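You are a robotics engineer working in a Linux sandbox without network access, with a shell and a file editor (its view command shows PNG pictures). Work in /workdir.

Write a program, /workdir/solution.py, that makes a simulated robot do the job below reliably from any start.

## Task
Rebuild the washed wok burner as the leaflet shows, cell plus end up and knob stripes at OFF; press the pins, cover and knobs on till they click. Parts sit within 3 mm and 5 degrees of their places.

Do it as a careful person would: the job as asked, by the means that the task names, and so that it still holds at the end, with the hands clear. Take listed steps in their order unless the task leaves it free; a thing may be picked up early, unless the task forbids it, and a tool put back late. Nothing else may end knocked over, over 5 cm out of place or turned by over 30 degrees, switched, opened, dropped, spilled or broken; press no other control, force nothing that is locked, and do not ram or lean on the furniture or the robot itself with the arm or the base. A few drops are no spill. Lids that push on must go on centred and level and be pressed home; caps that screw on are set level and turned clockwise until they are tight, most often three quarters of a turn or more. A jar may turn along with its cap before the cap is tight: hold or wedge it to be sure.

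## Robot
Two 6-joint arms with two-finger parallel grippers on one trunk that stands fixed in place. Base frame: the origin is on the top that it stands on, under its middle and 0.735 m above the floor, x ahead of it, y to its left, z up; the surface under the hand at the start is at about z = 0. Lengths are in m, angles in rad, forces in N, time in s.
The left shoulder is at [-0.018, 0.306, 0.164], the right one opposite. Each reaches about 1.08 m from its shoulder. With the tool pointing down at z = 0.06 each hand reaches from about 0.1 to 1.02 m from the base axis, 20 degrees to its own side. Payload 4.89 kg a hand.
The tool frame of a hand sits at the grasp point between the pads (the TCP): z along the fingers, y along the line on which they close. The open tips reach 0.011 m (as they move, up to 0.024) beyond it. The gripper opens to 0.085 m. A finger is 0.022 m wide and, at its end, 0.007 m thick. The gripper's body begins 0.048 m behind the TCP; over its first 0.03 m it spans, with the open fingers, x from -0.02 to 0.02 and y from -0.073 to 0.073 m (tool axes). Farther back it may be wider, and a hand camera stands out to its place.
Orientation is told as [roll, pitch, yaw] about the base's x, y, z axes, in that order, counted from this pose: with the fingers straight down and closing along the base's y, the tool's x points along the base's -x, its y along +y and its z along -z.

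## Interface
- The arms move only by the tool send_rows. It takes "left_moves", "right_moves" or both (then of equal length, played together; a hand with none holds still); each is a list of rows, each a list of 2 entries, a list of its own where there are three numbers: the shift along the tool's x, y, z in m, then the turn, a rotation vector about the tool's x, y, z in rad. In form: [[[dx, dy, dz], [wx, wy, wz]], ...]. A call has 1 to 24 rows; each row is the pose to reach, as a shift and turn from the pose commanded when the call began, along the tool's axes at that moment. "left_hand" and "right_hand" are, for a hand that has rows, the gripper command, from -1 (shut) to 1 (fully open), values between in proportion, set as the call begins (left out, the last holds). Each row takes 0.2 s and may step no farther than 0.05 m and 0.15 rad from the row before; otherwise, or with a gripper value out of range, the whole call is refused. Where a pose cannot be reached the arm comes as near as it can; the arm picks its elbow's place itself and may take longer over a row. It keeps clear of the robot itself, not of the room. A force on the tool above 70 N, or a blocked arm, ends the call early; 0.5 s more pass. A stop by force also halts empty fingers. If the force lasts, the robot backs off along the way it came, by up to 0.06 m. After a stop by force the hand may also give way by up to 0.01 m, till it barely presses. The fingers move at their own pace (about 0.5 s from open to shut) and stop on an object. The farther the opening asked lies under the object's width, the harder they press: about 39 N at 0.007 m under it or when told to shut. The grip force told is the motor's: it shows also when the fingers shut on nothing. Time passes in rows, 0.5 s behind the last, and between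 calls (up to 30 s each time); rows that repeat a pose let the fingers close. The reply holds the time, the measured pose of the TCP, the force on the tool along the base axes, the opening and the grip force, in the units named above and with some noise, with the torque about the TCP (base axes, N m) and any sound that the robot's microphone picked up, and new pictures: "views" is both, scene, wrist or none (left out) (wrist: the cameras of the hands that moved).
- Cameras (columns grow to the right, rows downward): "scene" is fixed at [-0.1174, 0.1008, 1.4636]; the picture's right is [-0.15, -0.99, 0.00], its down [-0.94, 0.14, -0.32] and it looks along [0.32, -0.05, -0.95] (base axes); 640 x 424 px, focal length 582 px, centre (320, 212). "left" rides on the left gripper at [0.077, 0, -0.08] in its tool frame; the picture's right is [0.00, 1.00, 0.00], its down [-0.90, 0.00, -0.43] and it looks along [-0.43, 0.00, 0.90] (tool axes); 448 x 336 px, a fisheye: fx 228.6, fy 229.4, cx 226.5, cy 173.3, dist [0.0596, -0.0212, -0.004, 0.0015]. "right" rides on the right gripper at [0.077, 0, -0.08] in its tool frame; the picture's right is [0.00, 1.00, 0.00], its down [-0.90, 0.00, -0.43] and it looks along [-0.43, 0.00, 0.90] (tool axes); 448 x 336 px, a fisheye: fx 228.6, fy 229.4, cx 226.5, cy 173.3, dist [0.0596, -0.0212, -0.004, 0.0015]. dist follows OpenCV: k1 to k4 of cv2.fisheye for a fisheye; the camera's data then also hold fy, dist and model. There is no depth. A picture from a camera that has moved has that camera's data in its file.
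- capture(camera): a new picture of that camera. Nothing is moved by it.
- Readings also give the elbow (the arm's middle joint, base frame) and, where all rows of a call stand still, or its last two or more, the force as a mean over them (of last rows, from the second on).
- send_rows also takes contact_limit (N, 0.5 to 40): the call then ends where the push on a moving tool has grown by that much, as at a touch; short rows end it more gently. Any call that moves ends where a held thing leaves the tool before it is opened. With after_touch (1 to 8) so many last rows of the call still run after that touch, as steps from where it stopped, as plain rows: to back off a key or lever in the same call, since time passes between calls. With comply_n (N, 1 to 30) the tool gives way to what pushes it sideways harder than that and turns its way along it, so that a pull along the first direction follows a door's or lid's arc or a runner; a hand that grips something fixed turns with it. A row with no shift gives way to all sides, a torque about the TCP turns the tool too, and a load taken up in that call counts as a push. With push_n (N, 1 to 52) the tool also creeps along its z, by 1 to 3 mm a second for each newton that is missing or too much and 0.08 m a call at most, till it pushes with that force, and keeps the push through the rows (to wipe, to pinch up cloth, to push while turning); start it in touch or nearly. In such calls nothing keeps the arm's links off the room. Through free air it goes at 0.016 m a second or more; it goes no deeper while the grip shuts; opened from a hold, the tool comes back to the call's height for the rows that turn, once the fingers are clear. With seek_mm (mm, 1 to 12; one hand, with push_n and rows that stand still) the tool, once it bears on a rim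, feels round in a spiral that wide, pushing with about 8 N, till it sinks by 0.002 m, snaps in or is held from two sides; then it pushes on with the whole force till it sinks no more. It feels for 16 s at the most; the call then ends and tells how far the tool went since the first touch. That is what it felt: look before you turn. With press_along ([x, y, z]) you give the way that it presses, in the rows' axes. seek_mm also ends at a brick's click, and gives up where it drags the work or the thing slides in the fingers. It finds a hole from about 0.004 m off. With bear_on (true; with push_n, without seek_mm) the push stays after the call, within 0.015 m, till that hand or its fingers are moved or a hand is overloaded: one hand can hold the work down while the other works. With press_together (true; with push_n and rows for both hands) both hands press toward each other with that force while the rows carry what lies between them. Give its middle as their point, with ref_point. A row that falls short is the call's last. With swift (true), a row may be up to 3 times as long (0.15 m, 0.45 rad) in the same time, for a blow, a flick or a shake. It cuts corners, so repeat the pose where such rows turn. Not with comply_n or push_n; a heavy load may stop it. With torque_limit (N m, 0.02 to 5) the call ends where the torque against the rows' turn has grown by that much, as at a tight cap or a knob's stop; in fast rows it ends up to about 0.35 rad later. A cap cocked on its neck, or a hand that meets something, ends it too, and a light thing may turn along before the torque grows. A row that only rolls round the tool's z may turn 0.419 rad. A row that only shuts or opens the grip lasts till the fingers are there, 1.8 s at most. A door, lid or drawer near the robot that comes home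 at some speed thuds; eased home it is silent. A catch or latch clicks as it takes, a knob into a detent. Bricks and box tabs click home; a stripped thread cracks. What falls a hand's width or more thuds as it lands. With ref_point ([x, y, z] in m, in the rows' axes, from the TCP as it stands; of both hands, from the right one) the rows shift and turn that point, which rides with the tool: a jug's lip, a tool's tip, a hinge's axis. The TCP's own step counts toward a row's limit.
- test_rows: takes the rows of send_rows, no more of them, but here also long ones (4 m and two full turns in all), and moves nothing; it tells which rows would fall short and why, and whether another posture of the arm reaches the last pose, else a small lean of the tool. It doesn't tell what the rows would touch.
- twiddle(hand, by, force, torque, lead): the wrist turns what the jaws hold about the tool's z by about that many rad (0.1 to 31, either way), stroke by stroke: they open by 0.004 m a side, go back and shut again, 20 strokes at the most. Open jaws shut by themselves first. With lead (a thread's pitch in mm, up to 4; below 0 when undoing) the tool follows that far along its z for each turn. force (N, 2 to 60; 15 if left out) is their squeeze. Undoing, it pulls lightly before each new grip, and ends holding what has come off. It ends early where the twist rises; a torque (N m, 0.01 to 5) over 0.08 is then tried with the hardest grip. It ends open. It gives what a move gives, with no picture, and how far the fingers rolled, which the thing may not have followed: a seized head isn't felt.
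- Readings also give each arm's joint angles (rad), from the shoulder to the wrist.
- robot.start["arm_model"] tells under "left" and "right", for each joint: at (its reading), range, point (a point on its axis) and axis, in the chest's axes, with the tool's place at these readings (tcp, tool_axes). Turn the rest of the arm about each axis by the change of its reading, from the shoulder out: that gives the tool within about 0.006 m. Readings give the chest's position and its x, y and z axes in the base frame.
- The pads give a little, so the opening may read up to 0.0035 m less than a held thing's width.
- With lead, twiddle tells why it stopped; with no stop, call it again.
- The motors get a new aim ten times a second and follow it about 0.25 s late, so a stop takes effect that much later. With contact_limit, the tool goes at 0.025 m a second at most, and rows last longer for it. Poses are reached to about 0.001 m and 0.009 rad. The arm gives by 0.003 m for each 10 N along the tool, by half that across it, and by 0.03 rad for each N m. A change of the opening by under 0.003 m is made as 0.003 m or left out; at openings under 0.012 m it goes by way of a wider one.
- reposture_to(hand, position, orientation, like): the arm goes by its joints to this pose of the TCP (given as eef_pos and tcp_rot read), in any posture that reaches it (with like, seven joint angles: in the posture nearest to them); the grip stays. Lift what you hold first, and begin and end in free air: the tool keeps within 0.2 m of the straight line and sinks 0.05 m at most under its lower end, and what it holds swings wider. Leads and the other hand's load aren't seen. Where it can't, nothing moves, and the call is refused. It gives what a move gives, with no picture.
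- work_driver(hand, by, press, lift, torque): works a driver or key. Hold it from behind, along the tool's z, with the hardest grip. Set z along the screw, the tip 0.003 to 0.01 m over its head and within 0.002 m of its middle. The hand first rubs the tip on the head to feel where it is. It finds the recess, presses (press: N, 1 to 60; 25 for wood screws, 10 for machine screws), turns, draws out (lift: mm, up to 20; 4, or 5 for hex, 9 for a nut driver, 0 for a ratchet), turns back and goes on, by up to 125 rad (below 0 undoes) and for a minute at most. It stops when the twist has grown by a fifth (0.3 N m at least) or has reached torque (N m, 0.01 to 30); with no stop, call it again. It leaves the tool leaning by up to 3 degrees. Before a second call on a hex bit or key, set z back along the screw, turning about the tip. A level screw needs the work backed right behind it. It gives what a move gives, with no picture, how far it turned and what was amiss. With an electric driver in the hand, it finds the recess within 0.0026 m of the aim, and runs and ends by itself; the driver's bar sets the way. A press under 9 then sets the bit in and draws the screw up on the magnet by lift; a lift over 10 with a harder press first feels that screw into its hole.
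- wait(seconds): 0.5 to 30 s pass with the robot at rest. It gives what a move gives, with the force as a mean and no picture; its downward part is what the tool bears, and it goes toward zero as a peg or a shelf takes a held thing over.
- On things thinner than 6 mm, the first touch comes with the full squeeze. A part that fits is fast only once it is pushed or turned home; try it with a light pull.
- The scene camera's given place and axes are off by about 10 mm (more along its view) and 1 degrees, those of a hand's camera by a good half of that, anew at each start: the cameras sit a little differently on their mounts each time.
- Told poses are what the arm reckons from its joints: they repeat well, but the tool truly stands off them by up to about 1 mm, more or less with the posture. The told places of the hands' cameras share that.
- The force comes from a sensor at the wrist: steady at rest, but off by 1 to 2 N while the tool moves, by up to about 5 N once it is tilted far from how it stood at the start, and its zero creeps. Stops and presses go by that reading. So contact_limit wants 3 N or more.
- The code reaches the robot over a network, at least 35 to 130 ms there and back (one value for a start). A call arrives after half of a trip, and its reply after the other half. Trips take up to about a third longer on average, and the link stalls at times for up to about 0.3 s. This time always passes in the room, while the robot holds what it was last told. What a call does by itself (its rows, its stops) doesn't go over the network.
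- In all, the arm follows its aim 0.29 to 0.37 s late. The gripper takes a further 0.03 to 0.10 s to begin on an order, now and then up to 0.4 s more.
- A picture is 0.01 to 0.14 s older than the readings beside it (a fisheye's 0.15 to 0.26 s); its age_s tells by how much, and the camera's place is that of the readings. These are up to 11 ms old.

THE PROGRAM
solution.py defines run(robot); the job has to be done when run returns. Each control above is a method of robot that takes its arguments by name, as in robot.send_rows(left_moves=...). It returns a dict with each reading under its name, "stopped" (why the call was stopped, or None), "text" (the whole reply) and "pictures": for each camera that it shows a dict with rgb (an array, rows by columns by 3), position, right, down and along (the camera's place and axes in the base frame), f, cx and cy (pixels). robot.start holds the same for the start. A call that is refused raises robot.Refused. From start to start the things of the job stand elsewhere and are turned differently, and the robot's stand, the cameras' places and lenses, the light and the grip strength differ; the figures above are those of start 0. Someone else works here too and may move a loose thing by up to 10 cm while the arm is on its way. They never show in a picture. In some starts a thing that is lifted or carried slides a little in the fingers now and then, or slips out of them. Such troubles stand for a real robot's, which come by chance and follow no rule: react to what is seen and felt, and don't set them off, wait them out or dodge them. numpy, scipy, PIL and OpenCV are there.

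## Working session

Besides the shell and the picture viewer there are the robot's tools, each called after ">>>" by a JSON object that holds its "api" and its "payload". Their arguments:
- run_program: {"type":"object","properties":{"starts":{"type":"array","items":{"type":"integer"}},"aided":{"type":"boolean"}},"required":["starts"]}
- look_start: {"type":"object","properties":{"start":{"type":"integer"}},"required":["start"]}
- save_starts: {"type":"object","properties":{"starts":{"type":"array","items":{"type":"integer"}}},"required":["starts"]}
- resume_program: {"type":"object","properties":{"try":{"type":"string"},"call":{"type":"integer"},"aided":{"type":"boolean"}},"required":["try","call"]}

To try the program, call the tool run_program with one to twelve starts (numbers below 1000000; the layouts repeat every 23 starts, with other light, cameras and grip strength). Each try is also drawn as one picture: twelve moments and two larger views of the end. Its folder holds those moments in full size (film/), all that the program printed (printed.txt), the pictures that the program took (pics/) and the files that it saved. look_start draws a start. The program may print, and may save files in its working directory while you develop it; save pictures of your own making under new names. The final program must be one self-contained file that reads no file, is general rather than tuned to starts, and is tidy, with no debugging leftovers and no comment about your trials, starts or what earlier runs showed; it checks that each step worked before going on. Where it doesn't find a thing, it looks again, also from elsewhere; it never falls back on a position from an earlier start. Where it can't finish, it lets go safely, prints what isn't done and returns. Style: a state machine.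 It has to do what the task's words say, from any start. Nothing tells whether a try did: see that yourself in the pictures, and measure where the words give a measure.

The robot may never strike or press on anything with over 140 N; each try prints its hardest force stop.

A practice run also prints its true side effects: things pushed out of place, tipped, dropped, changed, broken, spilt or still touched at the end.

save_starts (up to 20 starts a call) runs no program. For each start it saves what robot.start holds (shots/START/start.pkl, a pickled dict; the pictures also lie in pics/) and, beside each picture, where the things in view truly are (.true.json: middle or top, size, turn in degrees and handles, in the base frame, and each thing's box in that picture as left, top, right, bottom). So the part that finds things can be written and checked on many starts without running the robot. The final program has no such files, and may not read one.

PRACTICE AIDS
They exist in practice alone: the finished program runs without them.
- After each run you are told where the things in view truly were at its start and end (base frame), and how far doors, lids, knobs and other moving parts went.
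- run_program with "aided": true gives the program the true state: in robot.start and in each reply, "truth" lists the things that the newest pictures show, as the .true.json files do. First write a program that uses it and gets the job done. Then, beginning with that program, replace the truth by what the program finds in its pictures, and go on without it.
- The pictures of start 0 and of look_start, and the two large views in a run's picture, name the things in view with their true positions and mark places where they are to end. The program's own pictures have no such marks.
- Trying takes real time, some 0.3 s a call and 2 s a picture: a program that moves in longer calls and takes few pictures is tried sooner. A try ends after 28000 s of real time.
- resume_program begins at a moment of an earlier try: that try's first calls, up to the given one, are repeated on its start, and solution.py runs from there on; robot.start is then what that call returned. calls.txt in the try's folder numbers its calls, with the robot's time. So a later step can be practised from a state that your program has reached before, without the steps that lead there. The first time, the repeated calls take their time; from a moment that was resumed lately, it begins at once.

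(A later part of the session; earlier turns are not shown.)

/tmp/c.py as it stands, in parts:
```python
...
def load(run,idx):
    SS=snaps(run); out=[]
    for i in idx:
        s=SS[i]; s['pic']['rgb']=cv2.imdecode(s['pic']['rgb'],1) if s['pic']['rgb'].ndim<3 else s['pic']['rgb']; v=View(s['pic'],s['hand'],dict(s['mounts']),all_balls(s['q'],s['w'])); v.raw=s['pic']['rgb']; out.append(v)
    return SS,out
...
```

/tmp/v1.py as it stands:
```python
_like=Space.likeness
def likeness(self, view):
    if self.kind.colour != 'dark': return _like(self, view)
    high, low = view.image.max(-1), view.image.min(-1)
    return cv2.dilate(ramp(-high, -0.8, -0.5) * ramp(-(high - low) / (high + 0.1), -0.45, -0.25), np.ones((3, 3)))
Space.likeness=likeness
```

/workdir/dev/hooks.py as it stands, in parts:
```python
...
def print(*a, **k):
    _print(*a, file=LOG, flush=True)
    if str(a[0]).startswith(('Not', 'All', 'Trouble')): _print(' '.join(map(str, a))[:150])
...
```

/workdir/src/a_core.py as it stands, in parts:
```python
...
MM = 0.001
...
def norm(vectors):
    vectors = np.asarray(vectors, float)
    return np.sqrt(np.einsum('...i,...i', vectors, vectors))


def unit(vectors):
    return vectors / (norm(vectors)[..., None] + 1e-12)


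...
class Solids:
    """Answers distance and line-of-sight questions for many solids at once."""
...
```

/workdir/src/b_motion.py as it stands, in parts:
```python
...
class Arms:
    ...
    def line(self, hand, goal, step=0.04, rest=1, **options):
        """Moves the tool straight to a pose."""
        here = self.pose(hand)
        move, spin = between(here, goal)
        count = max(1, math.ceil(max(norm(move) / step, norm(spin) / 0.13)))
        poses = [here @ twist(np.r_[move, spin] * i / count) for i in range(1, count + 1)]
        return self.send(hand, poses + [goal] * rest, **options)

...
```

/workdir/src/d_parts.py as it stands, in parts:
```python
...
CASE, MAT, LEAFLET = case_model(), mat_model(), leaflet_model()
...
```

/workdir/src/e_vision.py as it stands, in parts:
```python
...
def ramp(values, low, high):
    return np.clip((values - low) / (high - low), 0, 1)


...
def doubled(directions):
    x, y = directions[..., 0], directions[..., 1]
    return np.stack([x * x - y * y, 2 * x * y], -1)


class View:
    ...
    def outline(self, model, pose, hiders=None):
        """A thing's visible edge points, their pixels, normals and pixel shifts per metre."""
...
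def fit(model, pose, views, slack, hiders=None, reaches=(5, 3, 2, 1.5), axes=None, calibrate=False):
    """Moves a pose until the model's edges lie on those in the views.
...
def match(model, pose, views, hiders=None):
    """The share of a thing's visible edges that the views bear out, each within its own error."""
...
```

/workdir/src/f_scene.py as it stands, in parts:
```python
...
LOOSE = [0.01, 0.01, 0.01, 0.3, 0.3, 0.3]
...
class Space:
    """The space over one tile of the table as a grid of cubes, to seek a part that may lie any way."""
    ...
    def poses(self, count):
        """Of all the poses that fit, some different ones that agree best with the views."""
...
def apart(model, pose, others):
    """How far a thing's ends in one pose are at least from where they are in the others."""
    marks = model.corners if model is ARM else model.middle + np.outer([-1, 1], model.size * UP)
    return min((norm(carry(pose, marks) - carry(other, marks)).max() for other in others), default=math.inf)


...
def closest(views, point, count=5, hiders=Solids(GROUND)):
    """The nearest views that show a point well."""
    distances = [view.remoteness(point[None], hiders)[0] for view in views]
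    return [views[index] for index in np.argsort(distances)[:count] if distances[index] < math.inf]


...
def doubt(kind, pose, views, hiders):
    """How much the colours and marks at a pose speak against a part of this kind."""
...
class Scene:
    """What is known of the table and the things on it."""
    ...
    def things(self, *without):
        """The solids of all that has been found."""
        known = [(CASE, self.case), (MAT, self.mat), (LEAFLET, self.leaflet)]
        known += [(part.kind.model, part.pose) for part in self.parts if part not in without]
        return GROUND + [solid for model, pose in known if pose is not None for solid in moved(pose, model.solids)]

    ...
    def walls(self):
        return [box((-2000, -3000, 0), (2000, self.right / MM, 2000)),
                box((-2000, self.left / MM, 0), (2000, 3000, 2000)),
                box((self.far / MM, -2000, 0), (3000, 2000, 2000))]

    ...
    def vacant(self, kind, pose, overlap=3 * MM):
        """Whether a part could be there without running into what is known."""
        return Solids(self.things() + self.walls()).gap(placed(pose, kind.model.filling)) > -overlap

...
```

```bash
cd /workdir; cat src/i_job.py
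```

```text
# ---------------------------------------------------------------- the state machine

MOST_SETBACKS = 12
MOST_SETBACKS_IN_ALL = 40
CHANCE_MATCH = 0.42    # the share of an outline that other things' edges may bear out


class Job(Worker):
    """Each state is a method that does one step, checks it and returns the next state."""

    def __init__(self, robot):
        super().__init__(robot)
        self.part = self.seat = self.plan = self.target = None
        self.in_hand, self.surveyed = [], False
        self.setbacks = self.all_setbacks = self.tries_in_hand = 0

    def work(self):
        state = self.survey
        while state:
            trace('--', state.__name__, round(self.arms.reply['t'], 1))  # dev
            try:
                state = state()
            except Trouble as trouble:
                print(f'Trouble with the {self.part.kind.name if self.part else "survey"}: {trouble}')
                self.setbacks += 1
                self.all_setbacks += 1
                hopeless = self.setbacks > MOST_SETBACKS or self.all_setbacks > MOST_SETBACKS_IN_ALL
                state = self.give_up if hopeless else self.recover

    # States that find things

    def survey(self):
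        """Finds the case, the table's edges and the parts from scratch."""
        scene = self.scene
        hints = [] if scene.case is None else [scene.case]
        scene.case = scene.mat = None
        scene.forget(scene.parts)
        self.views = [self.snap(hand) for hand in HANDS]
        for hand in HANDS:
            self.calibrate(hand, hints)
            self.sweep(hand)
            scene.find_leaflet(self.views)
        for hand in HANDS:
            scene.calibrate(hand, self.views)
        scene.find_mat(self.views)
        scene.find_parts(self.views, scene.area)
        trace('coarse done')  # dev
        points = [part.middle for part in scene.loose() if part.pose is not None and part.kind.model.size < 0.05] * 4
        self.examine(np.array(points + list(self.table_points(square(scene.store(), 0.25)))), 14, 10)
        scene.forget(scene.loose())
        scene.find_mat(self.views)
        scene.find_parts(self.views, scene.area)
        self.surveyed = True
        after_survey(self)  # dev
        return self.choose

    def choose(self):
        """Picks the next part in the leaflet's order, and a free seat for it."""
        scene = self.scene
        if not self.surveyed:
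            return self.survey
        if not scene.loose():
            return self.inspect
        kind = scene.loose()[0].kind
        self.part = min((part for part in scene.loose() if part.kind is kind), key=Part.rank)
        self.seat = next(seat for seat in kind.seats if not any(seat is part.seat for part in scene.parts))
        trace('Next:', kind.name)  # dev
        return self.search if self.part.pose is None else self.reach

    def search(self):
        """Looks for the part where it went missing, then ever farther off, and with ever less to go on."""
        part, self.views, found = self.part, [], []
        middle = self.scene.store() if part.last is None else part.last
        for reach, pictures, leeway in ((0.12, 3, 0), (0.12, 3, 0.35), (0.27, 8, 0.5), (2, 12, 0.5), (2, 12, 0.8)):
            self.examine(self.table_points(square(middle, reach)), pictures, 4)
            for sighting in self.sightings(middle, reach):
                found.append(sighting)
                found_trace(self.scene, part.kind, *sighting, sighting[0] > part.kind.least)  # dev
                if sighting[0] > part.kind.least:
                    break
            score, pose = max(found, key=lambda entry: entry[0], default=(0, None))
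            if score > part.kind.least - leeway * (part.kind.least - CHANCE_MATCH):
                part.pose = pose
                return self.choose
        self.surveyed = False
        self.setbacks += 3
        raise Trouble('it was not found')

    # States that move a part

    def reach(self):
        """Brings a hand over the part; one that can't be gripped well is first to go to a free place."""
        scene, part = self.scene, self.part
        planner = Planner(self.arms, scene, part, min(self.setbacks, 3))
        plan = planner.best(scene.case @ self.seat) if tilt(part.pose) < 1.1 else None
        if plan is None or tilt(plan.hold @ DOWN) > 0.7 and self.setbacks < 5:
            plan = planner.by_stages() or plan
        if plan is None and part.troubles:
            plan = planner.drag()
        if plan is None:
            part.troubles += 1
            scene.forget([other for other in scene.loose()
                          if other.pose is not None and norm(other.middle - part.middle) < 0.08])
            raise Trouble('there is no way to grip it')
        trace('plan', part.kind.name, plan.hand, round(plan.cost, 1), 'lean', round(tilt(plan.hold @ DOWN), 2), plan.opening, plan.to_seat or (plan.goal[:3, 3], tilt(plan.goal)))  # dev
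        self.plan = plan
        self.travel(plan.hand, above(part.pose @ plan.hold, HOVER), plan.opening)
        self.confirm()
        return self.take if plan.width else self.drag

    def drag(self):
        """Draws the part out of a tight place, with the closed fingers pressed lightly on its top."""
        arms, part, plan = self.arms, self.part, self.plan
        self.target = part.pose @ plan.hold
        self.move(shift(z=0.012) @ self.target, 0.025)
        self.lower(0.002)
        pose, move = arms.pose(plan.hand), plan.goal @ inverse(part.pose)
        part.pose = plan.goal
        self.scene.forget([part])
        self.move(move @ pose, 0.004, push_n=6, press_along=(-pose[2, :3]).tolist())
        report(self, 'dragged')  # dev
        self.move(shift(z=0.04) @ arms.pose(plan.hand), 0.015)
        self.setbacks += 1
        return self.choose

    def take(self):
        """Comes down gently, grips the part and lifts it."""
        arms, part, plan = self.arms, self.part, self.plan
        hand, pose = plan.hand, part.pose @ plan.hold
        self.move(above(pose, 0.03), 0.025, rest=0)
        self.come_down(0.005)
        self.confirm()
        if norm((arms.pose(hand) - part.pose @ plan.hold)[:3, 3]) > 1.5 * MM:
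            self.come_down(0.002)
        plan.hold = pinched(plan.hold, inverse(part.pose) @ arms.pose(hand))
        arms.grip(hand, 0)
        trace('grip', arms.width(hand), arms.force(hand), arms.reply[hand + '_grip_force'])  # dev
        if not self.gripping():
            arms.grip(hand, plan.opening)
            self.scene.forget([part])
            raise Trouble('the fingers did not close on it')
        points = part.kind.model.edges[:, 0]
        points = carry(inverse(plan.hold), points[::len(points) // 60 + 1])
        arms.load[hand] = np.column_stack([points, np.full(len(points), 2 * MM)])
        self.held, self.in_hand, self.tries_in_hand = part, [], 0
        self.move(above(pose, HOVER), 0.015)
        trace('lift', arms.width(hand), arms.force(hand), arms.reply[hand + '_wrist_torque'], extras(arms.reply))  # dev
        self.watch()
        return self.bring if plan.to_seat else self.set_down

    def set_down(self):
        """Sets the held part on the table, to be gripped anew."""
        plan = self.plan
        self.travel(plan.hand, shift(z=HOVER) @ plan.goal @ plan.hold)
        self.watch()
        self.target = plan.goal @ plan.hold
        self.move(shift(z=0.014) @ self.target, 0.02)
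        self.lower(0.001)
        self.let_go()
        self.part.pose = plan.goal
        self.setbacks += 1
        return self.choose

    def bring(self):
        """Carries the part to just over its seat."""
        plan, entry = self.plan, self.part.kind.entry * MM
        self.travel(plan.hand, shift(z=entry + 0.035) @ plan.goal @ plan.hold)
        self.aim()
        self.move(shift(z=entry + 0.012) @ self.target, 0.025)
        self.aim()
        return self.insert

    def insert(self):
        """Lowers the part till it touches, feels for the way in where it is caught, and presses it home."""
        arms, kind = self.arms, self.part.kind
        arms.clicked, unloaded = False, arms.bearing(self.plan.hand)
        self.lower(0.002)
        limit = kind.proud * MM
        if kind.model is PIN:
            limit = max(self.short() - MM, 6 * MM)
            self.push(10, 6)
        if self.short() > limit and not arms.clicked:
            self.push(10, 3, seek_mm=4)
        if not self.gripping():
            raise Trouble('it has slipped out')
        if self.short() > limit and not arms.clicked:
            raise Trouble('it did not go in')
        if kind.model is KNOB and not arms.clicked:
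            self.true_up()
        if kind.press and not arms.clicked:
            self.push(kind.press, 10)
        if kind.model is PIN and not arms.clicked and not self.holds_fast(unloaded):
            raise Trouble('it did not go in')
        return self.release

    def release(self):
        self.let_go()
        self.part.pose = self.plan.goal
        return self.press if self.part.kind.press and not self.arms.clicked else self.check

    def press(self):
        """Presses on the part's top with the closed fingers, as the grip alone has not clicked it home."""
        arms, part, hand = self.arms, self.part, self.plan.hand
        top = carry(part.pose, (part.kind.model.edges[:, 0, 2].max() + fingertip(0)) * UP)
        self.target = shift(*top) @ turn(2, heading(arms.pose(hand) @ DOWN)) @ DOWN
        self.travel(hand, shift(z=0.02) @ self.target, 0)
        self.lower(0.002)
        for _ in range(2):
            if not arms.clicked and self.short() < part.kind.proud * MM:
                self.push(34, 8)
        self.move(shift(z=0.03) @ self.target, 0.015)
        return self.check

    def check(self):
        """Looks at the part on its seat."""
        arms, part, hand = self.arms, self.part, self.plan.hand
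        arms.grip(hand, OPEN)
        self.views = [self.snap(hand)]
        self.verify(part, self.seat, arms.clicked or not part.kind.press)
        self.setbacks = 0
        return self.choose

    def inspect(self):
        """Looks the finished burner over for parts that have been pushed off their seats since."""
        self.views = []
        self.examine(carry(self.scene.case, nearby(0.14, 0.04) + [-0.04, 0, 0.11]), 4, 3)
        for part in self.scene.parts:
            if part.kind.model in (BURNER, ARM):
                self.part = part
                self.verify(part, part.seat, True)
            else: self.measure_seated(part, closest(self.views, part.middle))  # dev
        return self.finish

    def finish(self):
        for hand in HANDS:
            self.park(hand)
        print('All parts are in place.')

    # States that deal with trouble

    def recover(self):
        """Tries the seat again with a part that is still held; failing that, starts over with it."""
        if not self.plan:
            return self.choose
        arms, hand = self.arms, self.plan.hand
        if self.held:
            arms.grip(hand, 0)
            trace('recover', arms.width(hand), extras(arms.reply))  # dev
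            if not self.gripping():
                self.part.pose, self.part.last = None, arms.pose(hand)[:3, 3]
                self.empty_hand()
        arms.line(hand, self.raised(hand, arms.pose(hand), self.gauge(hand)), 0.008)
        if not self.held:
            return self.choose
        self.tries_in_hand += 1
        if self.tries_in_hand > 1 or not self.surveyed:
            self.plan.goal, self.plan.to_seat = self.part.pose, False
        return self.bring if self.plan.to_seat else self.set_down

    def give_up(self):
        """Puts back what is held, takes the hands away and tells what is left."""
        try:
            if self.held:
                self.plan.goal = self.part.pose
                self.set_down()
            for hand in HANDS:
                self.park(hand)
        except Trouble as trouble:
            print('Trouble while stopping:', trouble)
        print('Not done:', ', '.join(part.kind.name for part in self.scene.loose()) or 'taking the hands away')

    # The steps that the states are made of

    def move(self, pose, step, **options):
        stopped = self.arms.line(self.plan.hand, pose, step, **options)
        if stopped:
            raise Trouble(f'the hand was stopped: {stopped}')

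    def come_down(self, step):
        """Brings the open fingers round the part; they may touch the ground there, but nothing sooner."""
        arms, hand = self.arms, self.plan.hand
        self.target = self.part.pose @ self.plan.hold
        stopped = arms.line(hand, self.target, step, contact_limit=8)
        trace('down', stopped and stopped[:60], between(arms.pose(hand), self.target)[0] / MM, arms.force(hand))  # dev
        if stopped and self.short() > 2.5 * MM:
            self.scene.forget([self.part])
            raise Trouble('the fingers met something on their way down')
        if stopped:
            self.move(shift(z=0.5 * MM) @ arms.pose(hand), step)

    def lower(self, step):
        """Comes down toward the target till something bears."""
        self.arms.line(self.plan.hand, shift(z=-0.012) @ self.target, step, contact_limit=5)
        report(self, 'in')  # dev

    def push(self, force, rows, **options):
        pose = self.arms.pose(self.plan.hand)
        self.arms.send(self.plan.hand, [pose] * rows, push_n=force, press_along=(-pose[2, :3]).tolist(), **options)
        report(self, 'push')  # dev

    def holds_fast(self, unloaded):
        """Whether the held part resists a light pull."""
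        arms, hand = self.arms, self.plan.hand
        for _ in range(3):
            rise = GIVE * max(arms.bearing(hand) - unloaded + 6, 0)
            arms.line(hand, shift(z=rise) @ arms.pose(hand), 0.003, rest=3)
            report(self, 'pull')  # dev
            if arms.bearing(hand) - unloaded < -2.5:
                return self.gripping()
        return False

    def short(self):
        """How far the hand still is over its target."""
        return (self.arms.pose(self.plan.hand) - self.target)[2, 3]

    def gripping(self):
        return abs(self.arms.width(self.plan.hand) - self.plan.width) < 3 * MM + 0.02 * self.plan.width

    def empty_hand(self):
        self.held, self.arms.load[self.plan.hand] = None, NO_BALLS

    def let_go(self):
        arms, hand = self.arms, self.plan.hand
        arms.grip(hand, self.plan.width + RELEASE)
        trace('open', arms.width(hand), arms.force(hand), extras(arms.reply))  # dev
        self.empty_hand()
        arms.line(hand, shift(z=0.045) @ arms.pose(hand), 0.015)

    def sightings(self, middle, reach):
        """Looks closely at whatever is like the missing part, on its seat or near a point; gives scores and poses."""
        scene, part, model = self.scene, self.part, self.part.kind.model
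        seat, seen = scene.case @ self.seat, []
        near = closest(self.views, carry(seat, model.middle))
        if len(near) > 1 and (pose := scene.measure_seated(part, near, seat, part.kind.least - 0.1)) is not None:
            yield 1, pose
        for suspect in scene.suspects(part.kind, self.views, middle, reach):
            point = carry(suspect, model.middle)
            if all(norm(point - other) > TILE / 2 for other in seen):
                seen.append(point)
                self.examine(carry(suspect, model.corners) + 2 * MM * UP, 2, 0.5)
                guesses = [suspect] + scene.fallen_guesses(part.kind, self.views, point, 60)
                yield from scene.candidates(part.kind, self.views, guesses)[:1]

    def confirm(self):
        """Makes sure that the part is still under the hand, and measures its place anew."""
        part, model = self.part, self.part.kind.model
        views, hiders = [self.snap(self.plan.hand)], Solids(self.scene.things(part))
        if len(views[0].outline(model, part.pose, hiders)[0]) < 20:
            return
        slack = [0.004, 0.004, 1e-6, 1e-6, 1e-6, 1e-6 if part.kind.round and tilt(part.pose) < 0.1 else 0.05]
        pose = fit(model, part.pose, views, slack, hiders, (4, 3, 2, 1.5))
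        trace('confirm', ((pose - part.pose)[:3, 3] / MM).round(1), round(match(model, pose, views, hiders), 2))  # dev
        note(self, model, pose)  # dev
        if match(model, pose, views, hiders) < (0.21 if model is PIN else 0.33):
            self.scene.forget([part])
            raise Trouble('it is no longer where it was')
        part.pose = pose

    def watch(self):
        """Takes a picture of the held part and measures how it sits between the fingers."""
        if not self.gripping():
            raise Trouble('it has slipped out')
        plan = self.plan
        tool, view = self.arms.pose(plan.hand), self.snap(plan.hand)
        views = self.in_hand + [view.carried(inverse(tool))]
        pose, self.in_hand = held_pose(self.part.kind.model, inverse(plan.hold), views, -tool[2, :3])
        trace('watch', (between(inverse(plan.hold), pose)[0] / MM).round(1), np.degrees(between(inverse(plan.hold), pose)[1]).round(1))  # dev
        note(self, self.part.kind.model, tool @ pose)  # dev
        plan.hold = inverse(pose)
        return view

    def aim(self):
        """Measures the held part and the case in one picture, and sets the tool's target at the seat."""
        scene, plan = self.scene, self.plan
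        view = self.watch()
        held = moved(self.arms.pose(plan.hand) @ inverse(plan.hold), self.part.kind.model.solids)
        case = scene.fit_case([view], held)
        if case is None:
            self.surveyed = False
            raise Trouble('the case is no longer where it was')
        note(self, CASE, case)  # dev
        self.target = case @ inverse(scene.case) @ plan.goal @ plan.hold

    def true_up(self):
        """Turns the knob on its spindle, before it is pressed on, till the stripe points to OFF."""
        arms, plan = self.arms, self.plan
        self.watch()
        knob = arms.pose(plan.hand) @ inverse(plan.hold)
        error = wrap(heading(plan.goal) - heading(knob))
        trace('true up', round(math.degrees(error), 1))  # dev
        if abs(error) > 0.03:
            arms.line(plan.hand, knob @ turn(2, error) @ plan.hold, rest=2)

    def measure_seated(self, part, views):
        """The part's pose and its seat's as the views show them; the first is None if it isn't there."""
        case = self.scene.fit_case(views, moved(part.pose, part.kind.model.solids))
        seat = part.pose if case is None else case @ inverse(self.scene.case) @ part.pose
        return self.scene.measure_seated(part, views, seat), seat

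    def verify(self, part, seat, fast):
        """Counts a part as seated if it is fast and the views, more of them where there is doubt, show it there."""
        part.seat = None
        for pictures, limit in ((0, 0.6), (2, 0.75), (2, 0.9)):
            self.examine(part.middle + nearby(0.03, 0.02) + part.kind.model.size * UP, pictures, 0)
            pose, place = self.measure_seated(part, closest(self.views, part.middle))
            if fast and pose is not None and astray(part.kind, pose, place) < limit:
                part.seat = seat
                return
        self.scene.forget([part])
        part.pose = pose
        raise Trouble('it does not sit in its place' if fast else 'it has not clicked home')


def run(robot):
    Job(robot).work()
```

```bash
cd /workdir; cat > /tmp/v3.py <<'EOF'
FITD=0
def without(self, things, hiders):
    known = np.zeros_like(self.grain)
    for model, pose in things:
        points, pixels, normals, _, _ = self.outline(model, pose, hiders)
        halves = normals[:, ::-1] * [1, -1] * (4.5 * MM * self.focal[0] / norm(points - self.eye))[:, None]
        for a, b, direction in zip(pixels - halves, pixels + halves, doubled(normals)):
            cv2.line(known, np.round(a).astype(int), np.round(b).astype(int), direction.tolist(), 4)
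    view=copy.copy(self)
    view.grain = self.grain * (1 - ramp((unit(self.grain + 1e-9) * known).sum(-1), 0.5, 0.85))[..., None].astype(np.float32)
    view.orig=self
    return view
def fallen_guesses(self, kind, views, centre, count):
    model, hiders, tried, found = kind.model, Solids(self.things() + self.walls()), [], []
    known = [(m,p) for m,p in [(CASE, self.case), (MAT, self.mat)]+[(p.kind.model,p.pose) for p in self.parts] if p is not None]
    H=Solids(self.things())
    space = Space(kind, [without(v,known,H) for v in closest(views, np.r_[centre[:2], 0.03], 10)], centre, hiders)
    dnear = [view for view, _ in space.sights]
    near=[v.orig for v in dnear]
    for pose in space.poses(count):
        if FITD:
            pose = fit(model, pose, dnear, LOOSE, hiders, (9, 6, 4))
            pose = fit(model, pose, near, LOOSE, hiders, (3, 2, 1.5))
        else:
            pose = fit(model, pose, near, LOOSE, hiders, (9, 6, 4, 3, 2, 1.5))
        tried.append((match(model, pose, near, hiders) - doubt(kind, pose, near, hiders), pose))
    for score, pose in sorted(tried, key=lambda entry: -entry[0]):
        if score > 0.3 and apart(model, pose, found) > 0.004 and self.vacant(kind, pose, 5 * MM):
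            found.append(pose)
    return found[:4]
Scene.fallen_guesses=fallen_guesses
EOF
export OMP_NUM_THREADS=1 OPENBLAS_NUM_THREADS=1
timeout 280 python3 dev/t_bench.py /tmp/v1.py /tmp/v3.py;  timeout 280 python3 dev/t_bench.py /tmp/v1.py /tmp/v3.py FITD=1
```

```text
8:119/101 t arm  .57 .57  -    -    | 8:119/107 t arm  .59 .58  -    -    | 8:131/89 t arm   .55 .56  -   .31
8:131/118 t arm  .61 .61 .27 .29  | 8:131/127 t arm  .58 .31 .32 .28  | 8:137/117 t arm  .61 .60  -   .25
8:138/108 cover  .64 .70  -    -    | 9:144/68 t arm   .60 .60 .39 .19  | 9:145/72 t arm   .63 .63 .28 .31
9:146/68 t arm   .60 .60  -    -    | 9:146/128 cover  .24 .19 .34 .32  | 9:149/71 t arm   .62 .63  -   .26
8:134/174 cell   .54 .55  -    -    | 8:134/66  ring   .73 .73  -    -    | 9:147/164 knob   .73 .73 .34  -  
8:114/35 k pin   .56 .59 .42  -    | 8:139/38 k pin   .62 .63 .44  -    | 8:131/41 ensor   .68 .65 .47  -  
8:119/64 urner   .70 .72 .51  -    | 8:133/122 t arm  .71  -    -    -    | 9:143/135 cover  .71 .74  -   .33
8:132/135 t arm  .83 .83  -   .18  | 9:146/137 cover  .41 .42  -   .18  | 8:135/92 t arm   .56 .57  -   .24
9:145/92 t arm   .37  -   .46  -    | 8:130/109 cover  .50 .51 .31  -    | 
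own mean 0.596 found 24 of 26 max false [0.42 0.44 0.46 0.47 0.51] time 7.4
8:119/101 t arm  .57 .57 .37  -    | 8:119/107 t arm  .59 .59  -   .26  | 8:131/89 t arm   .55 .54  -    -  
8:131/118 t arm  .61 .62 .37 .26  | 8:131/127 t arm  .58 .56 .23 .29  | 8:137/117 t arm  .61 .58  -    -  
8:138/108 cover  .64 .69  -   .26  | 9:144/68 t arm   .60 .60 .40  -    | 9:145/72 t arm   .63 .63  -   .29
9:146/68 t arm   .60 .61  -   .33  | 9:146/128 cover  .24 .17  -   .31  | 9:149/71 t arm   .62 .63  -   .19
8:134/174 cell   .54 .56  -    -    | 8:134/66  ring   .73 .72  -    -    | 9:147/164 knob   .73 .73 .35  -  
8:114/35 k pin   .56 .58 .40  -    | 8:139/38 k pin   .62 .63  -    -    | 8:131/41 ensor   .68 .66  -    -  
8:119/64 urner   .70 .71 .50  -    | 8:133/122 t arm  .71  -    -    -    | 9:143/135 cover  .71 .74  -   -.04
8:132/135 t arm  .83 .83  -   .17  | 9:146/137 cover  .41 .41  -   .17  | 8:135/92 t arm   .56 .57  -   .29
9:145/92 t arm   .37  -   .46  -    | 8:130/109 cover  .50 .49  -    -    | 
own mean 0.596 found 24 of 26 max false [0.37 0.4  0.4  0.46 0.5 ] time 7.0
```

```bash
cd /workdir; sed -n 1,200p dev/t_miss.py | head -50; python3 - <<'EOF'
import pickle,numpy as np
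np.set_printoptions(precision=3,suppress=True)
for r,i,j,n,T in pickle.load(open('/workdir/dev/episodes.pkl','rb')):
    if r in('018_start133','019_start146') : print(r,i,j,n,T[:3,3],T[:3,2])
EOF
```

```text
exec(open('/workdir/dev/ev.py').read())
found_trace=lambda *a:None
def setup(run,a,b,name):
    SS=snaps(run); S=scene_at(SS[a]); V=[]
    for s in SS[a:b]:
        s['pic']['rgb']=cv2.imdecode(s['pic']['rgb'],1); v=View(s['pic'],s['hand'],S.mounts,all_balls(s['q'],s['w'])); v.raw=s['pic']['rgb']; V.append(v)
    part=next(p for p in S.parts if name==p.kind.name and p.pose is None); return S,V,part.kind
def true_pose(run,a,b,name,true):
    f=f'/workdir/runs/{run}/true_{a}.pkl'
    if not os.path.exists(f):
        S,V,k=setup(run,a,b,name); C=[]
        for d in nearby(0.012,0.012): C+=[c for c in S.candidates(k,V,S.fallen_guesses(k,V,np.array(true)+d,60)) if norm(carry(c[1],k.model.middle)-true)<0.004]
        pickle.dump(max(C,key=lambda c:c[0]) if C else None,open(f,'wb'))
    return pickle.load(open(f,'rb'))
def f(job):
    run,a,b,c,name,true=job; T=true_pose(run,a,c,name,true); S,V,k=setup(run,a,b,name); M=k.model
    if T is None: return f'{run} no truth'
    T=T[1]; H=Solids(S.things()+S.walls()); sp=Space(k,V,carry(T,M.middle),H)
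    ins=carry(T,M.filling[:,:3]); cubes=sp.steps(ins-sp.points[0]); turns,mids=sp.fitting(); sc=sp.agreement(turns,mids)
    marks=M.corners if M is ARM else M.middle+np.outer([-1,1],M.size*UP)
    d=norm(np.einsum('nij,kj->nki',turns,marks-M.middle)+mids[:,None]-carry(T,marks)).max(1); o=np.argsort(-sc); nearest=np.flatnonzero(d[o]<0.009)
    near=closest(V,carry(T,M.middle),5,H); sights=[v for v,_ in sp.sights]
    return (f'{run} {a}:{b} {name}: possible {sp.possible[cubes].mean():.2f} likely {sp.likely[cubes].mean():.2f} n {len(sc)} near {len(nearest)} best rank {nearest[:1]} score {sc[o][nearest[:1]]} top {sc.max() if len(sc) else 0:.2f} exact {sp.agreement(T[None,:3,:3],carry(T,M.middle)[None])}'
      f' match closest {match(M,fit(M,T,near,LOOSE,H),near,H):.2f} sights {match(M,T,sights,H):.2f} vacant {Solids(S.things()).gap(placed(T,M.filling))/MM:.1f} per view {[round(match(M,T,[v],H),2) for v in near]}')
JOBS=[('019_start145',92,95,100,'support arm',(.486,.074,.1)),('019_start145',92,100,100,'support arm',(.486,.074,.1)),('019_start146',137,140,145,'cell cover',(.465,.105,.095)),('019_start146',137,145,145,'cell cover',(.465,.105,.095)),
 ('018_start135',92,95,101,'support arm',(.467,-.14,.097)),('018_start135',92,101,101,'support arm',(.467,-.14,.097))]
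if 't_miss' in sys.argv[0]: pmap(f,JOBS[1::2]); pmap(f,JOBS[::2])
018_start133 97 102 support arm [ 0.413 -0.237 -0.   ] [-0.    -0.134  0.991]
018_start133 109 114 support arm [ 0.432 -0.145 -0.001] [-0.171  0.122  0.978]
018_start133 122 126 support arm [ 0.503 -0.144  0.011] [-0.659 -0.739  0.139]
018_start133 152 157 support arm [ 0.373 -0.365  0.013] [ 0.315 -0.933 -0.174]
018_start133 165 170 support arm [ 0.384 -0.435  0.003] [ 0.297 -0.955  0.   ]
019_start146 68 73 support arm [0.463 0.091 0.098] [ 0.16   0.987 -0.03 ]
019_start146 74 79 support arm [0.474 0.107 0.098] [ 0.038  0.999 -0.006]
019_start146 128 136 cell cover [0.455 0.11  0.095] [ 0.797 -0.604 -0.015]
```

```bash
cd /workdir; cat src/d_parts.py; cat src/h_worker.py
```

```text
# ---------------------------------------------------------------- the things of the job (mm)
# The case's frame stands on the table under the brass post, with x from the knobs to the burner.

DECK = 70.5
SOCKETS = ((-19, 58.6), (-19, -58.6))
SPINDLES = ((-157, -15), (-157, -92))
WELL = (-152, 98)
SLOTS = [turn(2, k * TURN / 5) for k in range(5)]
RACK = [(0, 48 * k) for k in range(-2, 3)]
HOLDERS = ((-86, 100), (-86, 50))
STANDS = ((-176, 100), (-176, 28))


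def case_model():
    corners = [(125, 135, DECK), (-195, 135, DECK), (-195, -135, DECK), (125, -135, DECK)]
    edges = [straight(a, b, UP, unit(np.cross(np.subtract(b, a), UP)))
             for a, b in zip(corners, corners[1:] + corners[:1])]
    edges += [turned([(119, DECK), (118, DECK), (118, 100), (108, 100), (108, 99)]),
              turned([(13, DECK), (12, DECK), (12, 98.5), (0, 98.5)]),
              turned([(22, DECK), (20.8, DECK), (20.8, 71.4), (17.2, 71.4), (17.2, 71)], *WELL)]
    solids = [box((-195, -135, 0), (125, 135, DECK)), tube(108, 118, DECK, 100), tube(0, 12, DECK, 98.5)]
    for place in SOCKETS:
        edges.append(turned([(9, DECK), (7.5, DECK), (7.5, 82), (3.6, 82), (3.6, 81.9)], *place))
        solids.append(tube(0, 7.5, DECK, 82, *place))
    for place in SPINDLES:
        edges.append(turned([(13, DECK), (12, DECK), (12, 78), (3.9, 78), (3.9, 95.4), (0, 95.4)], *place))
        solids += [tube(0, 12, DECK, 78, *place), tube(0, 3.9, DECK, 95.4, *place)]
    for slot, side in itertools.product(SLOTS, (-1, 1)):
        y, inward = 3.5 * side, (0, -side, 0)
        edges.append(edges_moved(slot, np.vstack([
            straight((109, y, 100), (117, y, 100), UP, inward, 2),
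            straight((108, y, 91), (108, y, 99), (-1, 0, 0), inward, 2),
            straight((118, y, 91), (118, y, 99), (1, 0, 0), inward, 2)])))
    return Model(edges, solids)


def mat_model():
    board, rails = ((-214, -135, 0), (66, 135, 8)), (1.5, 30.5)
    edges = [block(*board)] + [block((x - 4, -114, 8), (x + 4, 114, 22)) for x in rails]
    edges += [turned([(9, 8), (8.4, 8), (8.4, 22), (3.4, 22), (3.4, 21.9)], *place) for place in HOLDERS]
    ends = np.reshape([-114, *(y + side for _, y in RACK for side in (-3.5, 3.5)), 114], (-1, 2))
    solids = [box(*board)] + [box((x - 4, low, 8), (x + 4, high, 22)) for x in rails for low, high in ends]
    solids += [tube(0, 8.4, 8, 22, *place) for place in HOLDERS]
    return Model(edges, solids + [tube(0, 20, 8, 15, *place) for place in STANDS])


def leaflet_model():
    corners = [(0, 205, 5), (0, -205, 5), (150, -205, 265), (150, 205, 265)]
    front = unit(np.array([-260.0, 0, 150]))
    edges = [straight(a, b, front, -front) for a, b in zip(corners, corners[1:] + corners[:1])]
    return Model(edges, moved(turn(1, math.pi / 6), [box((-2, -215, -20), (120, 215, 310))]))


CASE, MAT, LEAFLET = case_model(), mat_model(), leaflet_model()
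PIN = Model([turned([(0, 0), (2.5, 0), (2.5, 11), (5.8, 11), (5.8, 32.5), (4, 37), (1.2, 37), (1.2, 42.7), (0, 43)])],
            [tube(0, 2.4, 0, 11), tube(0, 5.8, 11, 32.5), tube(0, 4, 32.5, 37), tube(0, 1.1, 37, 42.7)])
PAN = Model([turned([(72.3, 0), (106, 0), (106, 3), (76.4, 3), (76.4, 20), (72.3, 20), (72.3, 0), (73, 0)])],
            [tube(72.3, 106, 0, 3), tube(72.3, 76.4, 0, 20)])
HEAD = Model([turned([(13, 0), (49.8, 0), (49.8, 22), (34.5, 22), (34.5, 25), (31, 25), (31, 22), (17.3, 22),
                      (17.3, 44), (13, 44), (13, 0), (14, 0)])],
             [tube(13, 49.8, 0, 22), tube(31, 34.5, 22, 25), tube(13, 17.3, 22, 44)])
RING = Model([turned([(36.2, 0), (51.8, 0), (51.8, 16), (36.2, 16), (36.2, 0), (37, 0)])], [tube(36.2, 51.8, 0, 16)])
BURNER = Model([turned([(0, 0), (12, 0), (12, 8), (19.9, 8), (19.9, 18.8), (14, 21), (0, 22)])],
               [tube(0, 12, 0, 8), tube(0, 19.9, 8, 19), tube(0, 13, 19, 21)])
ARM = Model([slab([(-35.6, 45.6), (-16.3, 37.6), (-8.2, 11.3), (13.8, 11.3), (13.8, 24), (24.8, 24), (24.8, 11.3),
                   (36, 11.3), (36, 64), (25, 68.2), (-35.6, 52)], -3, 3)],
            [box((-8, -3, 11.3), (13.8, 3, 24)), box((24.8, -3, 11.3), (36, 3, 64)), box((-12, -3, 24), (36, 3, 58)),
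             box((-35.6, -3, 45.6), (-12, 3, 52)), box((12, -3, 58), (34, 3, 64.5))])
CELL = Model([turned([(0, 0), (16.4, 0), (16.4, 58.7), (15.6, 59.5), (4.6, 59.5), (4.6, 61), (0, 61)]),
              turned([(16.4, 42.5), (16.4, 42.6), (16.3, 42.6)])], [tube(0, 16.2, 0, 59.5)])
COVER = Model([turned([(0, 15.1), (17.5, 15.1), (17.5, 0), (21.3, 0), (21.3, 18.3), (15, 20.2), (0, 21)])],
              [tube(17.5, 21.3, 0, 15.1), tube(0, 21.3, 15.1, 18.5)])
HOLLOW = Model([turned([(0, 15.1), (17.5, 15.1), (17.5, 0), (18, 0)])], COVER.solids)
BEZEL = Model([turned([(12.7, 0), (23.8, 0), (23.8, 9), (12.7, 9), (12.7, 0), (13, 0)])], [tube(12.7, 23.8, 0, 9)])
STRIPE = Model([straight((2, y, 24.4), (16.5, y, 24.4), UP, UP, 0.7) for y in (-1.75, 1.75)], [tube(0, 17, 0, 24)])
KNOB = Model([turned([(0, 0), (18.8, 0), (18.8, 22), (17, 24.2), (0, 24.2)]), STRIPE.edges],
             [tube(0, 18.7, 0, 22), tube(0, 17, 22, 24)])


def seats(places, height):
    return [shift(x * MM, y * MM, height * MM) for x, y in places]


def round_widths(diameter, height, length):
    """A round part can be pinched across at some height, or from end to end."""
    return ((0, 0, height), (1, 0, 0), diameter), ((0, 0, length / 2), (0, 0, 1), length)


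@dataclass(eq=False)
class Kind:
    """What the program knows of one kind of part; lengths in mm."""
    name: str
    model: Model
    colour: str           # what it looks like in the slice at the height below
    level: float
    seats: list           # where it belongs, in the case's frame
    entry: float          # how far it goes in from the first place where it can catch
    thickness: float      # between the pads
    band: tuple           # from which height to which the pads may hold it
    wall: float = 0       # how far from its axis the pads hold it
    round: bool = True
    least: float = 0.57   # the share of its outline that must show for it to count as found
    painted: float = 99   # how far up its colour reaches
    widths: tuple = ()    # where else it can be pinched: about which point, in which direction, how wide
    press: float = 0      # the push in N that clicks it home
    proud: float = 2.5    # how high over its seat it may come to rest when it is in
    homes: tuple = ()     # where the mat has a place for it, in the mat's frame


MIDDLE = [(0, 0)]
PIN_WIDTHS = round_widths(12, 23, 42.5)
ARM_WIDTHS = (((0.2, 0, 48.8), (1, 0, 0), 71.6), ((25, 0, 39.7), (0, 0, 1), 56.5),
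              ((28.5, 0, 39.2), (-0.258, 0, 0.966), 57.5), ((13.9, 0, 37.6), (0.64, 0, 0.77), 68.3),
              ((20, 0, 55), (0, 1, 0), 6), ((25, 0, 32), (0, 1, 0), 6), ((-5, 0, 46), (0, 1, 0), 6))
KINDS = [
    Kind('drip pan', PAN, 'blue', 2, seats(MIDDLE, 70), 30, 4.6, (5, 20), wall=74.3),
    Kind('white spark pin', PIN, 'white', 22, seats(SOCKETS[:1], 71.5), 10.5, 12, (21, 33),
         least=0.47, widths=PIN_WIDTHS, press=25, proud=8.6),
    Kind('copper flame sensor', PIN, 'copper', 22, seats(SOCKETS[1:], 71.5), 10.5, 12, (21, 33),
         least=0.52, widths=PIN_WIDTHS, press=25, proud=8.6),
    Kind('burner head', HEAD, None, 22, seats(MIDDLE, 70), 28.5, 35, (28, 44)),
    Kind('flame ring', RING, 'brass', 16, seats(MIDDLE, 92), 4, 17, (5, 16), wall=43.3),
    Kind('centre burner', BURNER, 'brass', 18.8, seats(MIDDLE, 106), 8, 40, (9, 19),
         widths=round_widths(40, 13.5, 22)),
    Kind('support arm', ARM, 'dark', 38, [slot @ shift(94.2 * MM, 0, 62.4 * MM) for slot in SLOTS], 26.5, 6, (42, 64),
         wall=17, round=False, widths=ARM_WIDTHS, homes=seats(RACK, 0)),
    Kind('cell', CELL, 'red', 14, seats([WELL], 28), 43.5, 33, (48, 59),
         painted=42, widths=round_widths(33, 33, 61)),
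    Kind('cell cover', COVER, 'dark', 18.3, seats([WELL], 75.5), 14, 43, (7, 18),
         widths=round_widths(43, 9, 21), press=25, proud=4.5),
    Kind('bezel', BEZEL, None, 9, seats(SPINDLES, DECK), 8, 48, (1.5, 9),
         widths=round_widths(48, 4.5, 9), homes=seats(STANDS, 15)),
    Kind('knob', KNOB, 'dark', 22, seats(SPINDLES, 79), 16.5, 38, (8, 24),
         round=False, widths=round_widths(38, 12, 24), press=25, proud=4.5)]


# ---------------------------------------------------------------- going about the table

class Worker:
    """Moves the hands among the things that are known, and looks for those that aren't."""

    def __init__(self, robot):
        self.robot, self.arms = robot, Arms(robot)
        self.scene = Scene(self.robot_balls())
        self.views, self.held = [], None

    def robot_balls(self, hand=None, q=None):
        """The whole robot, with one arm at other joint angles if they are given."""
        arms = self.arms
        joints = {hand: q, OTHER[hand]: PARKED} if hand else {side: arms.joints(side) for side in HANDS}
        return np.vstack([TRUNK_BALLS] + [
            body_balls(side, joints[side], np.vstack([PALM_BALLS, finger_balls(arms.width(side))])) for side in HANDS])

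    def snap(self, hand):
        reply = self.robot.capture(camera=hand)
        dump(self, hand, reply)  # dev
        self.views.append(View(reply['pictures'][hand], hand, self.scene.mounts, self.robot_balls()))
        return self.views[-1]

    def obstacles(self):
        """The known things, and room for those that may not have been seen."""
        scene = self.scene
        solids = scene.things(self.held) + [box((-2000, -2000, 0), (2000, 2000, 135 if scene.case is None else 62))]
        if scene.leaflet is None:
            solids.append(box((scene.far / MM - 130, -2000, 0), (2000, 2000, 280)))
        return solids

    def gauge(self, hand, width=0):
        """The gaps of an arm with its load, and its fingers as they are and at another opening."""
        arms = self.arms
        tool_balls = np.vstack([arms.tool_balls(hand), finger_balls(width or arms.width(hand))])
        gaps = arms.gauge(hand, self.obstacles(), self.scene.walls(), arms.joints(OTHER[hand]))
        return lambda q: gaps(q, tool_balls)

    def raised(self, hand, pose, gaps):
        """The pose raised till the tool clears the things, or as far as the arm safely goes."""
        least = None
        for _ in range(20):
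            q, higher = (joints_for(hand, shift(z=height) @ pose) for height in (0, 0.01))
            if q is None or higher is None or gaps(q)[0] > TRAVEL_GAP:
                break
            least = min(gaps(q)[1] - 0.004, 0) if least is None else least
            if gaps(higher)[1] < least:
                break
            pose = shift(z=0.01) @ pose
        return pose

    def path(self, hand, pose, width=None):
        arms, gaps = self.arms, self.gauge(hand, width)
        leave, arrive = (joints_for(hand, self.raised(hand, end, gaps)) for end in (arms.pose(hand), pose))
        if arrive is None:
            return None
        route = arms.route(hand, arms.joints(hand) if leave is None else leave, arrive, gaps)
        return route and [arms.joints(hand), *route, joints_for(hand, pose)]

    def travel(self, hand, pose, width=None, rest=2):
        """Takes a hand to a pose, over the things and with the other arm out of the way."""
        self.park(OTHER[hand])
        self.go(hand, self.path(hand, pose, width), width=width, rest=rest)

    def go(self, hand, path, **options):
        """Follows a path; where the arm meets something, it goes back the way it came."""
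        if not path:
            raise Trouble(f'the {hand} arm finds no clear way')
        stopped = self.arms.follow(hand, path, **options)
        if stopped and 'left the tool' not in stopped:
            here, steps = self.arms.joints(hand), spread(path, 0.02)
            self.arms.follow(hand, [here] + steps[np.argmin(norm(steps - here))::-1][:25])
        if stopped:
            raise Trouble(f'the {hand} arm was stopped on its way: {stopped}')

    def park(self, hand):
        if not self.arms.parked(hand):
            path = self.path(hand, tool_pose(hand, PARKED))
            if not path and not self.arms.parked(OTHER[hand]):
                self.go(OTHER[hand], self.path(OTHER[hand], tool_pose(OTHER[hand], PARKED)), rest=0)
                path = self.path(hand, tool_pose(hand, PARKED))
            self.go(hand, path, rest=0)

    def look(self, points, near, hands=HANDS, slope=0.0, yaws=(0, TURN), least=0.0):
        """Takes the picture that tells most about the points for the time that it costs."""
        arms, random = self.arms, self.arms.random
        curiosity = Curiosity(points, near, self.views, Solids(self.scene.things(self.held)), slope)
        unknown = curiosity.left() ** 3 + 1e-9
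        gauges = {hand: arms.gauge(hand, self.obstacles(), self.scene.walls(), PARKED) for hand in hands}
        tool_balls = np.vstack([PALM_BALLS, finger_balls(OPEN)])
        options = []
        for _ in range(1500):
            hand, target = random.choice(hands), points[random.choice(len(points), p=unknown / unknown.sum())]
            pose = viewpoint(target, random.uniform(*yaws), random.uniform(slope / 2 - 0.15, slope + 0.35),
                             near * random.uniform(0.75, 1.1))
            q = joints_for(hand, pose)
            if q is not None and np.all(np.array(gauges[hand](q, tool_balls)) > (0.012, 0.005)):
                gain = curiosity.gain(pose @ CAMERA, self.robot_balls(hand, q))
                time = 5 + seconds(arms.pose(hand), pose) + np.abs(q - arms.joints(hand))[5] + 5 * arms.parked(hand)
                options.append((gain / time * (gain > least), hand, pose))
                if len(options) == 70:
                    break
        for worth, hand, pose in sorted(options, key=lambda option: -option[0])[:3]:
            if worth > 0:
                self.park(OTHER[hand])
                path = self.path(hand, pose, OPEN)
                if path:
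                    self.go(hand, path, width=OPEN)
                    trace('look', hand, pose[:3, 3].round(2), round(worth, 2), round(curiosity.left().sum(), 1))  # dev
                    return self.snap(hand)
        return None

    def table_points(self, area):
        """Points just over the table, the mat and the deck where a part could be."""
        points = flat_grid(*(np.arange(low + 0.015, high, 0.03) for low, high in self.scene.within(area)))
        points = self.scene.grounded(points.reshape(-1, 3)) + 0.02 * UP
        return points[Solids(self.scene.fixtures()).distance(points) > 0]

    def calibrate(self, hand, hints):
        """Looks at the case from several sides until it and the camera's mount are known."""
        scene = self.scene
        for attempt in range(12):
            rings = [scene.case] if scene.case is not None else hints + scene.burner_spots(self.views)
            centre, reach = (rings[attempt // 6 % len(rings)], 0.14) if rings and attempt % 6 < 4 else (shift(0.35), 0.3)
            yaw = 1.1 * (attempt % 3 - 1)
            self.look(carry(centre, nearby(reach, reach / 3) + 0.105 * UP), 0.32, (hand,), yaws=(yaw - 0.25, yaw + 0.25))
            if attempt >= 2 and (scene.find_case if scene.case is None else scene.calibrate)(hand, self.views):
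                return
        raise Trouble('the case was not found')

    def sweep(self, hand):
        """Looks over the half of the table that is on this hand's side."""
        scene = self.scene
        for _ in range(12):
            scene.find_walls(self.views)
            middle = scene.case[1, 3]
            side = (middle, scene.left) if hand == 'left' else (scene.right, middle)
            if not self.look(self.table_points((scene.area[0], side)), 0.33, (hand,), slope=0.3, least=22):
                return

    def examine(self, points, count, least):
        """Takes close, slanting pictures of the points while they still tell enough."""
        for _ in range(count):
            if not self.look(points, 0.21, slope=0.55, least=least):
                return
```

```bash
cd /workdir; sed -i 's/view.grain = self.grain \* (1 - ramp/view.grain = self.grain * (1 - DF*ramp/; s/^FITD=0/FITD=1; DF=1; BOTH=0/' /tmp/v3.py
cat > /tmp/v4.py <<'EOF'
def fallen_guesses(self, kind, views, centre, count):
    model, hiders, tried, found = kind.model, Solids(self.things() + self.walls()), [], []
    known = [(m,p) for m,p in [(CASE, self.case), (MAT, self.mat)] if p is not None]+[(p.kind.model,p.pose) for p in self.parts if p.seat is not None]
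    H=Solids(self.things())
    space = Space(kind, [without(v,known,H) for v in closest(views, np.r_[centre[:2], 0.03], 10)], centre, hiders)
    dnear = [view for view, _ in space.sights]
    near=[v.orig for v in dnear]
    for pose in space.poses(count):
        pose = fit(model, pose, dnear, LOOSE, hiders, (9, 6, 4))
        pose = fit(model, pose, near, LOOSE, hiders, (3, 2, 1.5))
        tried.append((match(model, pose, near, hiders) - doubt(kind, pose, near, hiders), pose))
    for score, pose in sorted(tried, key=lambda entry: -entry[0]):
        if score > 0.3 and apart(model, pose, found) > 0.004 and self.vacant(kind, pose, 5 * MM):
            found.append(pose)
    return found[:4]
Scene.fallen_guesses=fallen_guesses
EOF
export OMP_NUM_THREADS=1 OPENBLAS_NUM_THREADS=1
timeout 280 python3 dev/t_bench.py /tmp/v1.py /tmp/v3.py DF=0.7;  timeout 280 python3 dev/t_bench.py /tmp/v1.py /tmp/v3.py /tmp/v4.py
```

```text
8:119/101 t arm  .57 .57  -    -    | 8:119/107 t arm  .59 .58  -    -    | 8:131/89 t arm   .55 .55  -   .34
8:131/118 t arm  .61 .61 .37 .27  | 8:131/127 t arm  .58 .32 .30  -    | 8:137/117 t arm  .61 .61  -   .24
8:138/108 cover  .64 .70  -   .29  | 9:144/68 t arm   .60 .60 .39 .18  | 9:145/72 t arm   .63 .62  -   .27
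9:146/68 t arm   .60 .61  -    -    | 9:146/128 cover  .24 .19  -   .32  | 9:149/71 t arm   .62 .63  -   .28
8:134/174 cell   .54 .55 -.08  -    | 8:134/66  ring   .73 .73  -    -    | 9:147/164 knob   .73 .73 .34  -  
8:114/35 k pin   .56 .57 .37 .13  | 8:139/38 k pin   .62 .62  -    -    | 8:131/41 ensor   .68 .64 .46  -  
8:119/64 urner   .70 .71 .50  -    | 8:133/122 t arm  .71  -    -    -    | 9:143/135 cover  .71 .74  -   .19
8:132/135 t arm  .83 .83  -   .17  | 9:146/137 cover  .41 .41  -   .17  | 8:135/92 t arm   .56 .57  -   .28
9:145/92 t arm   .37  -   .47  -    | 8:130/109 cover  .50 .51 .01 .22  | 
own mean 0.596 found 24 of 26 max false [0.37 0.39 0.46 0.47 0.5 ] time 7.1
8:119/101 t arm  .57 .57 .37  -    | 8:119/107 t arm  .59 .59  -    -    | 8:131/89 t arm   .55 .54  -    -  
8:131/118 t arm  .61 .62 .37 .26  | 8:131/127 t arm  .58 .56 .23 .29  | 8:137/117 t arm  .61 .60  -   .33
8:138/108 cover  .64 .69  -   .29  | 9:144/68 t arm   .60 .60 .40  -    | 9:145/72 t arm   .63 .63  -   .29
9:146/68 t arm   .60 .61  -   .33  | 9:146/128 cover  .24 .17  -   .31  | 9:149/71 t arm   .62 .63  -   .19
8:134/174 cell   .54 .56  -    -    | 8:134/66  ring   .73 .72  -    -    | 9:147/164 knob   .73 .73 .35  -  
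8:114/35 k pin   .56 .58 .24  -    | 8:139/38 k pin   .62 .63 .46  -    | 8:131/41 ensor   .68 .66  -    -  
8:119/64 urner   .70 .71 .51  -    | 8:133/122 t arm  .71  -    -    -    | 9:143/135 cover  .71 .74  -   -.04
8:132/135 t arm  .83 .83  -   .17  | 9:146/137 cover  .41 .41  -   .17  | 8:135/92 t arm   .56 .56  -   .29
9:145/92 t arm   .37  -   .46  -    | 8:130/109 cover  .50 .49  -    -    | 
own mean 0.596 found 24 of 26 max false [0.37 0.4  0.46 0.46 0.51] time 6.7
```

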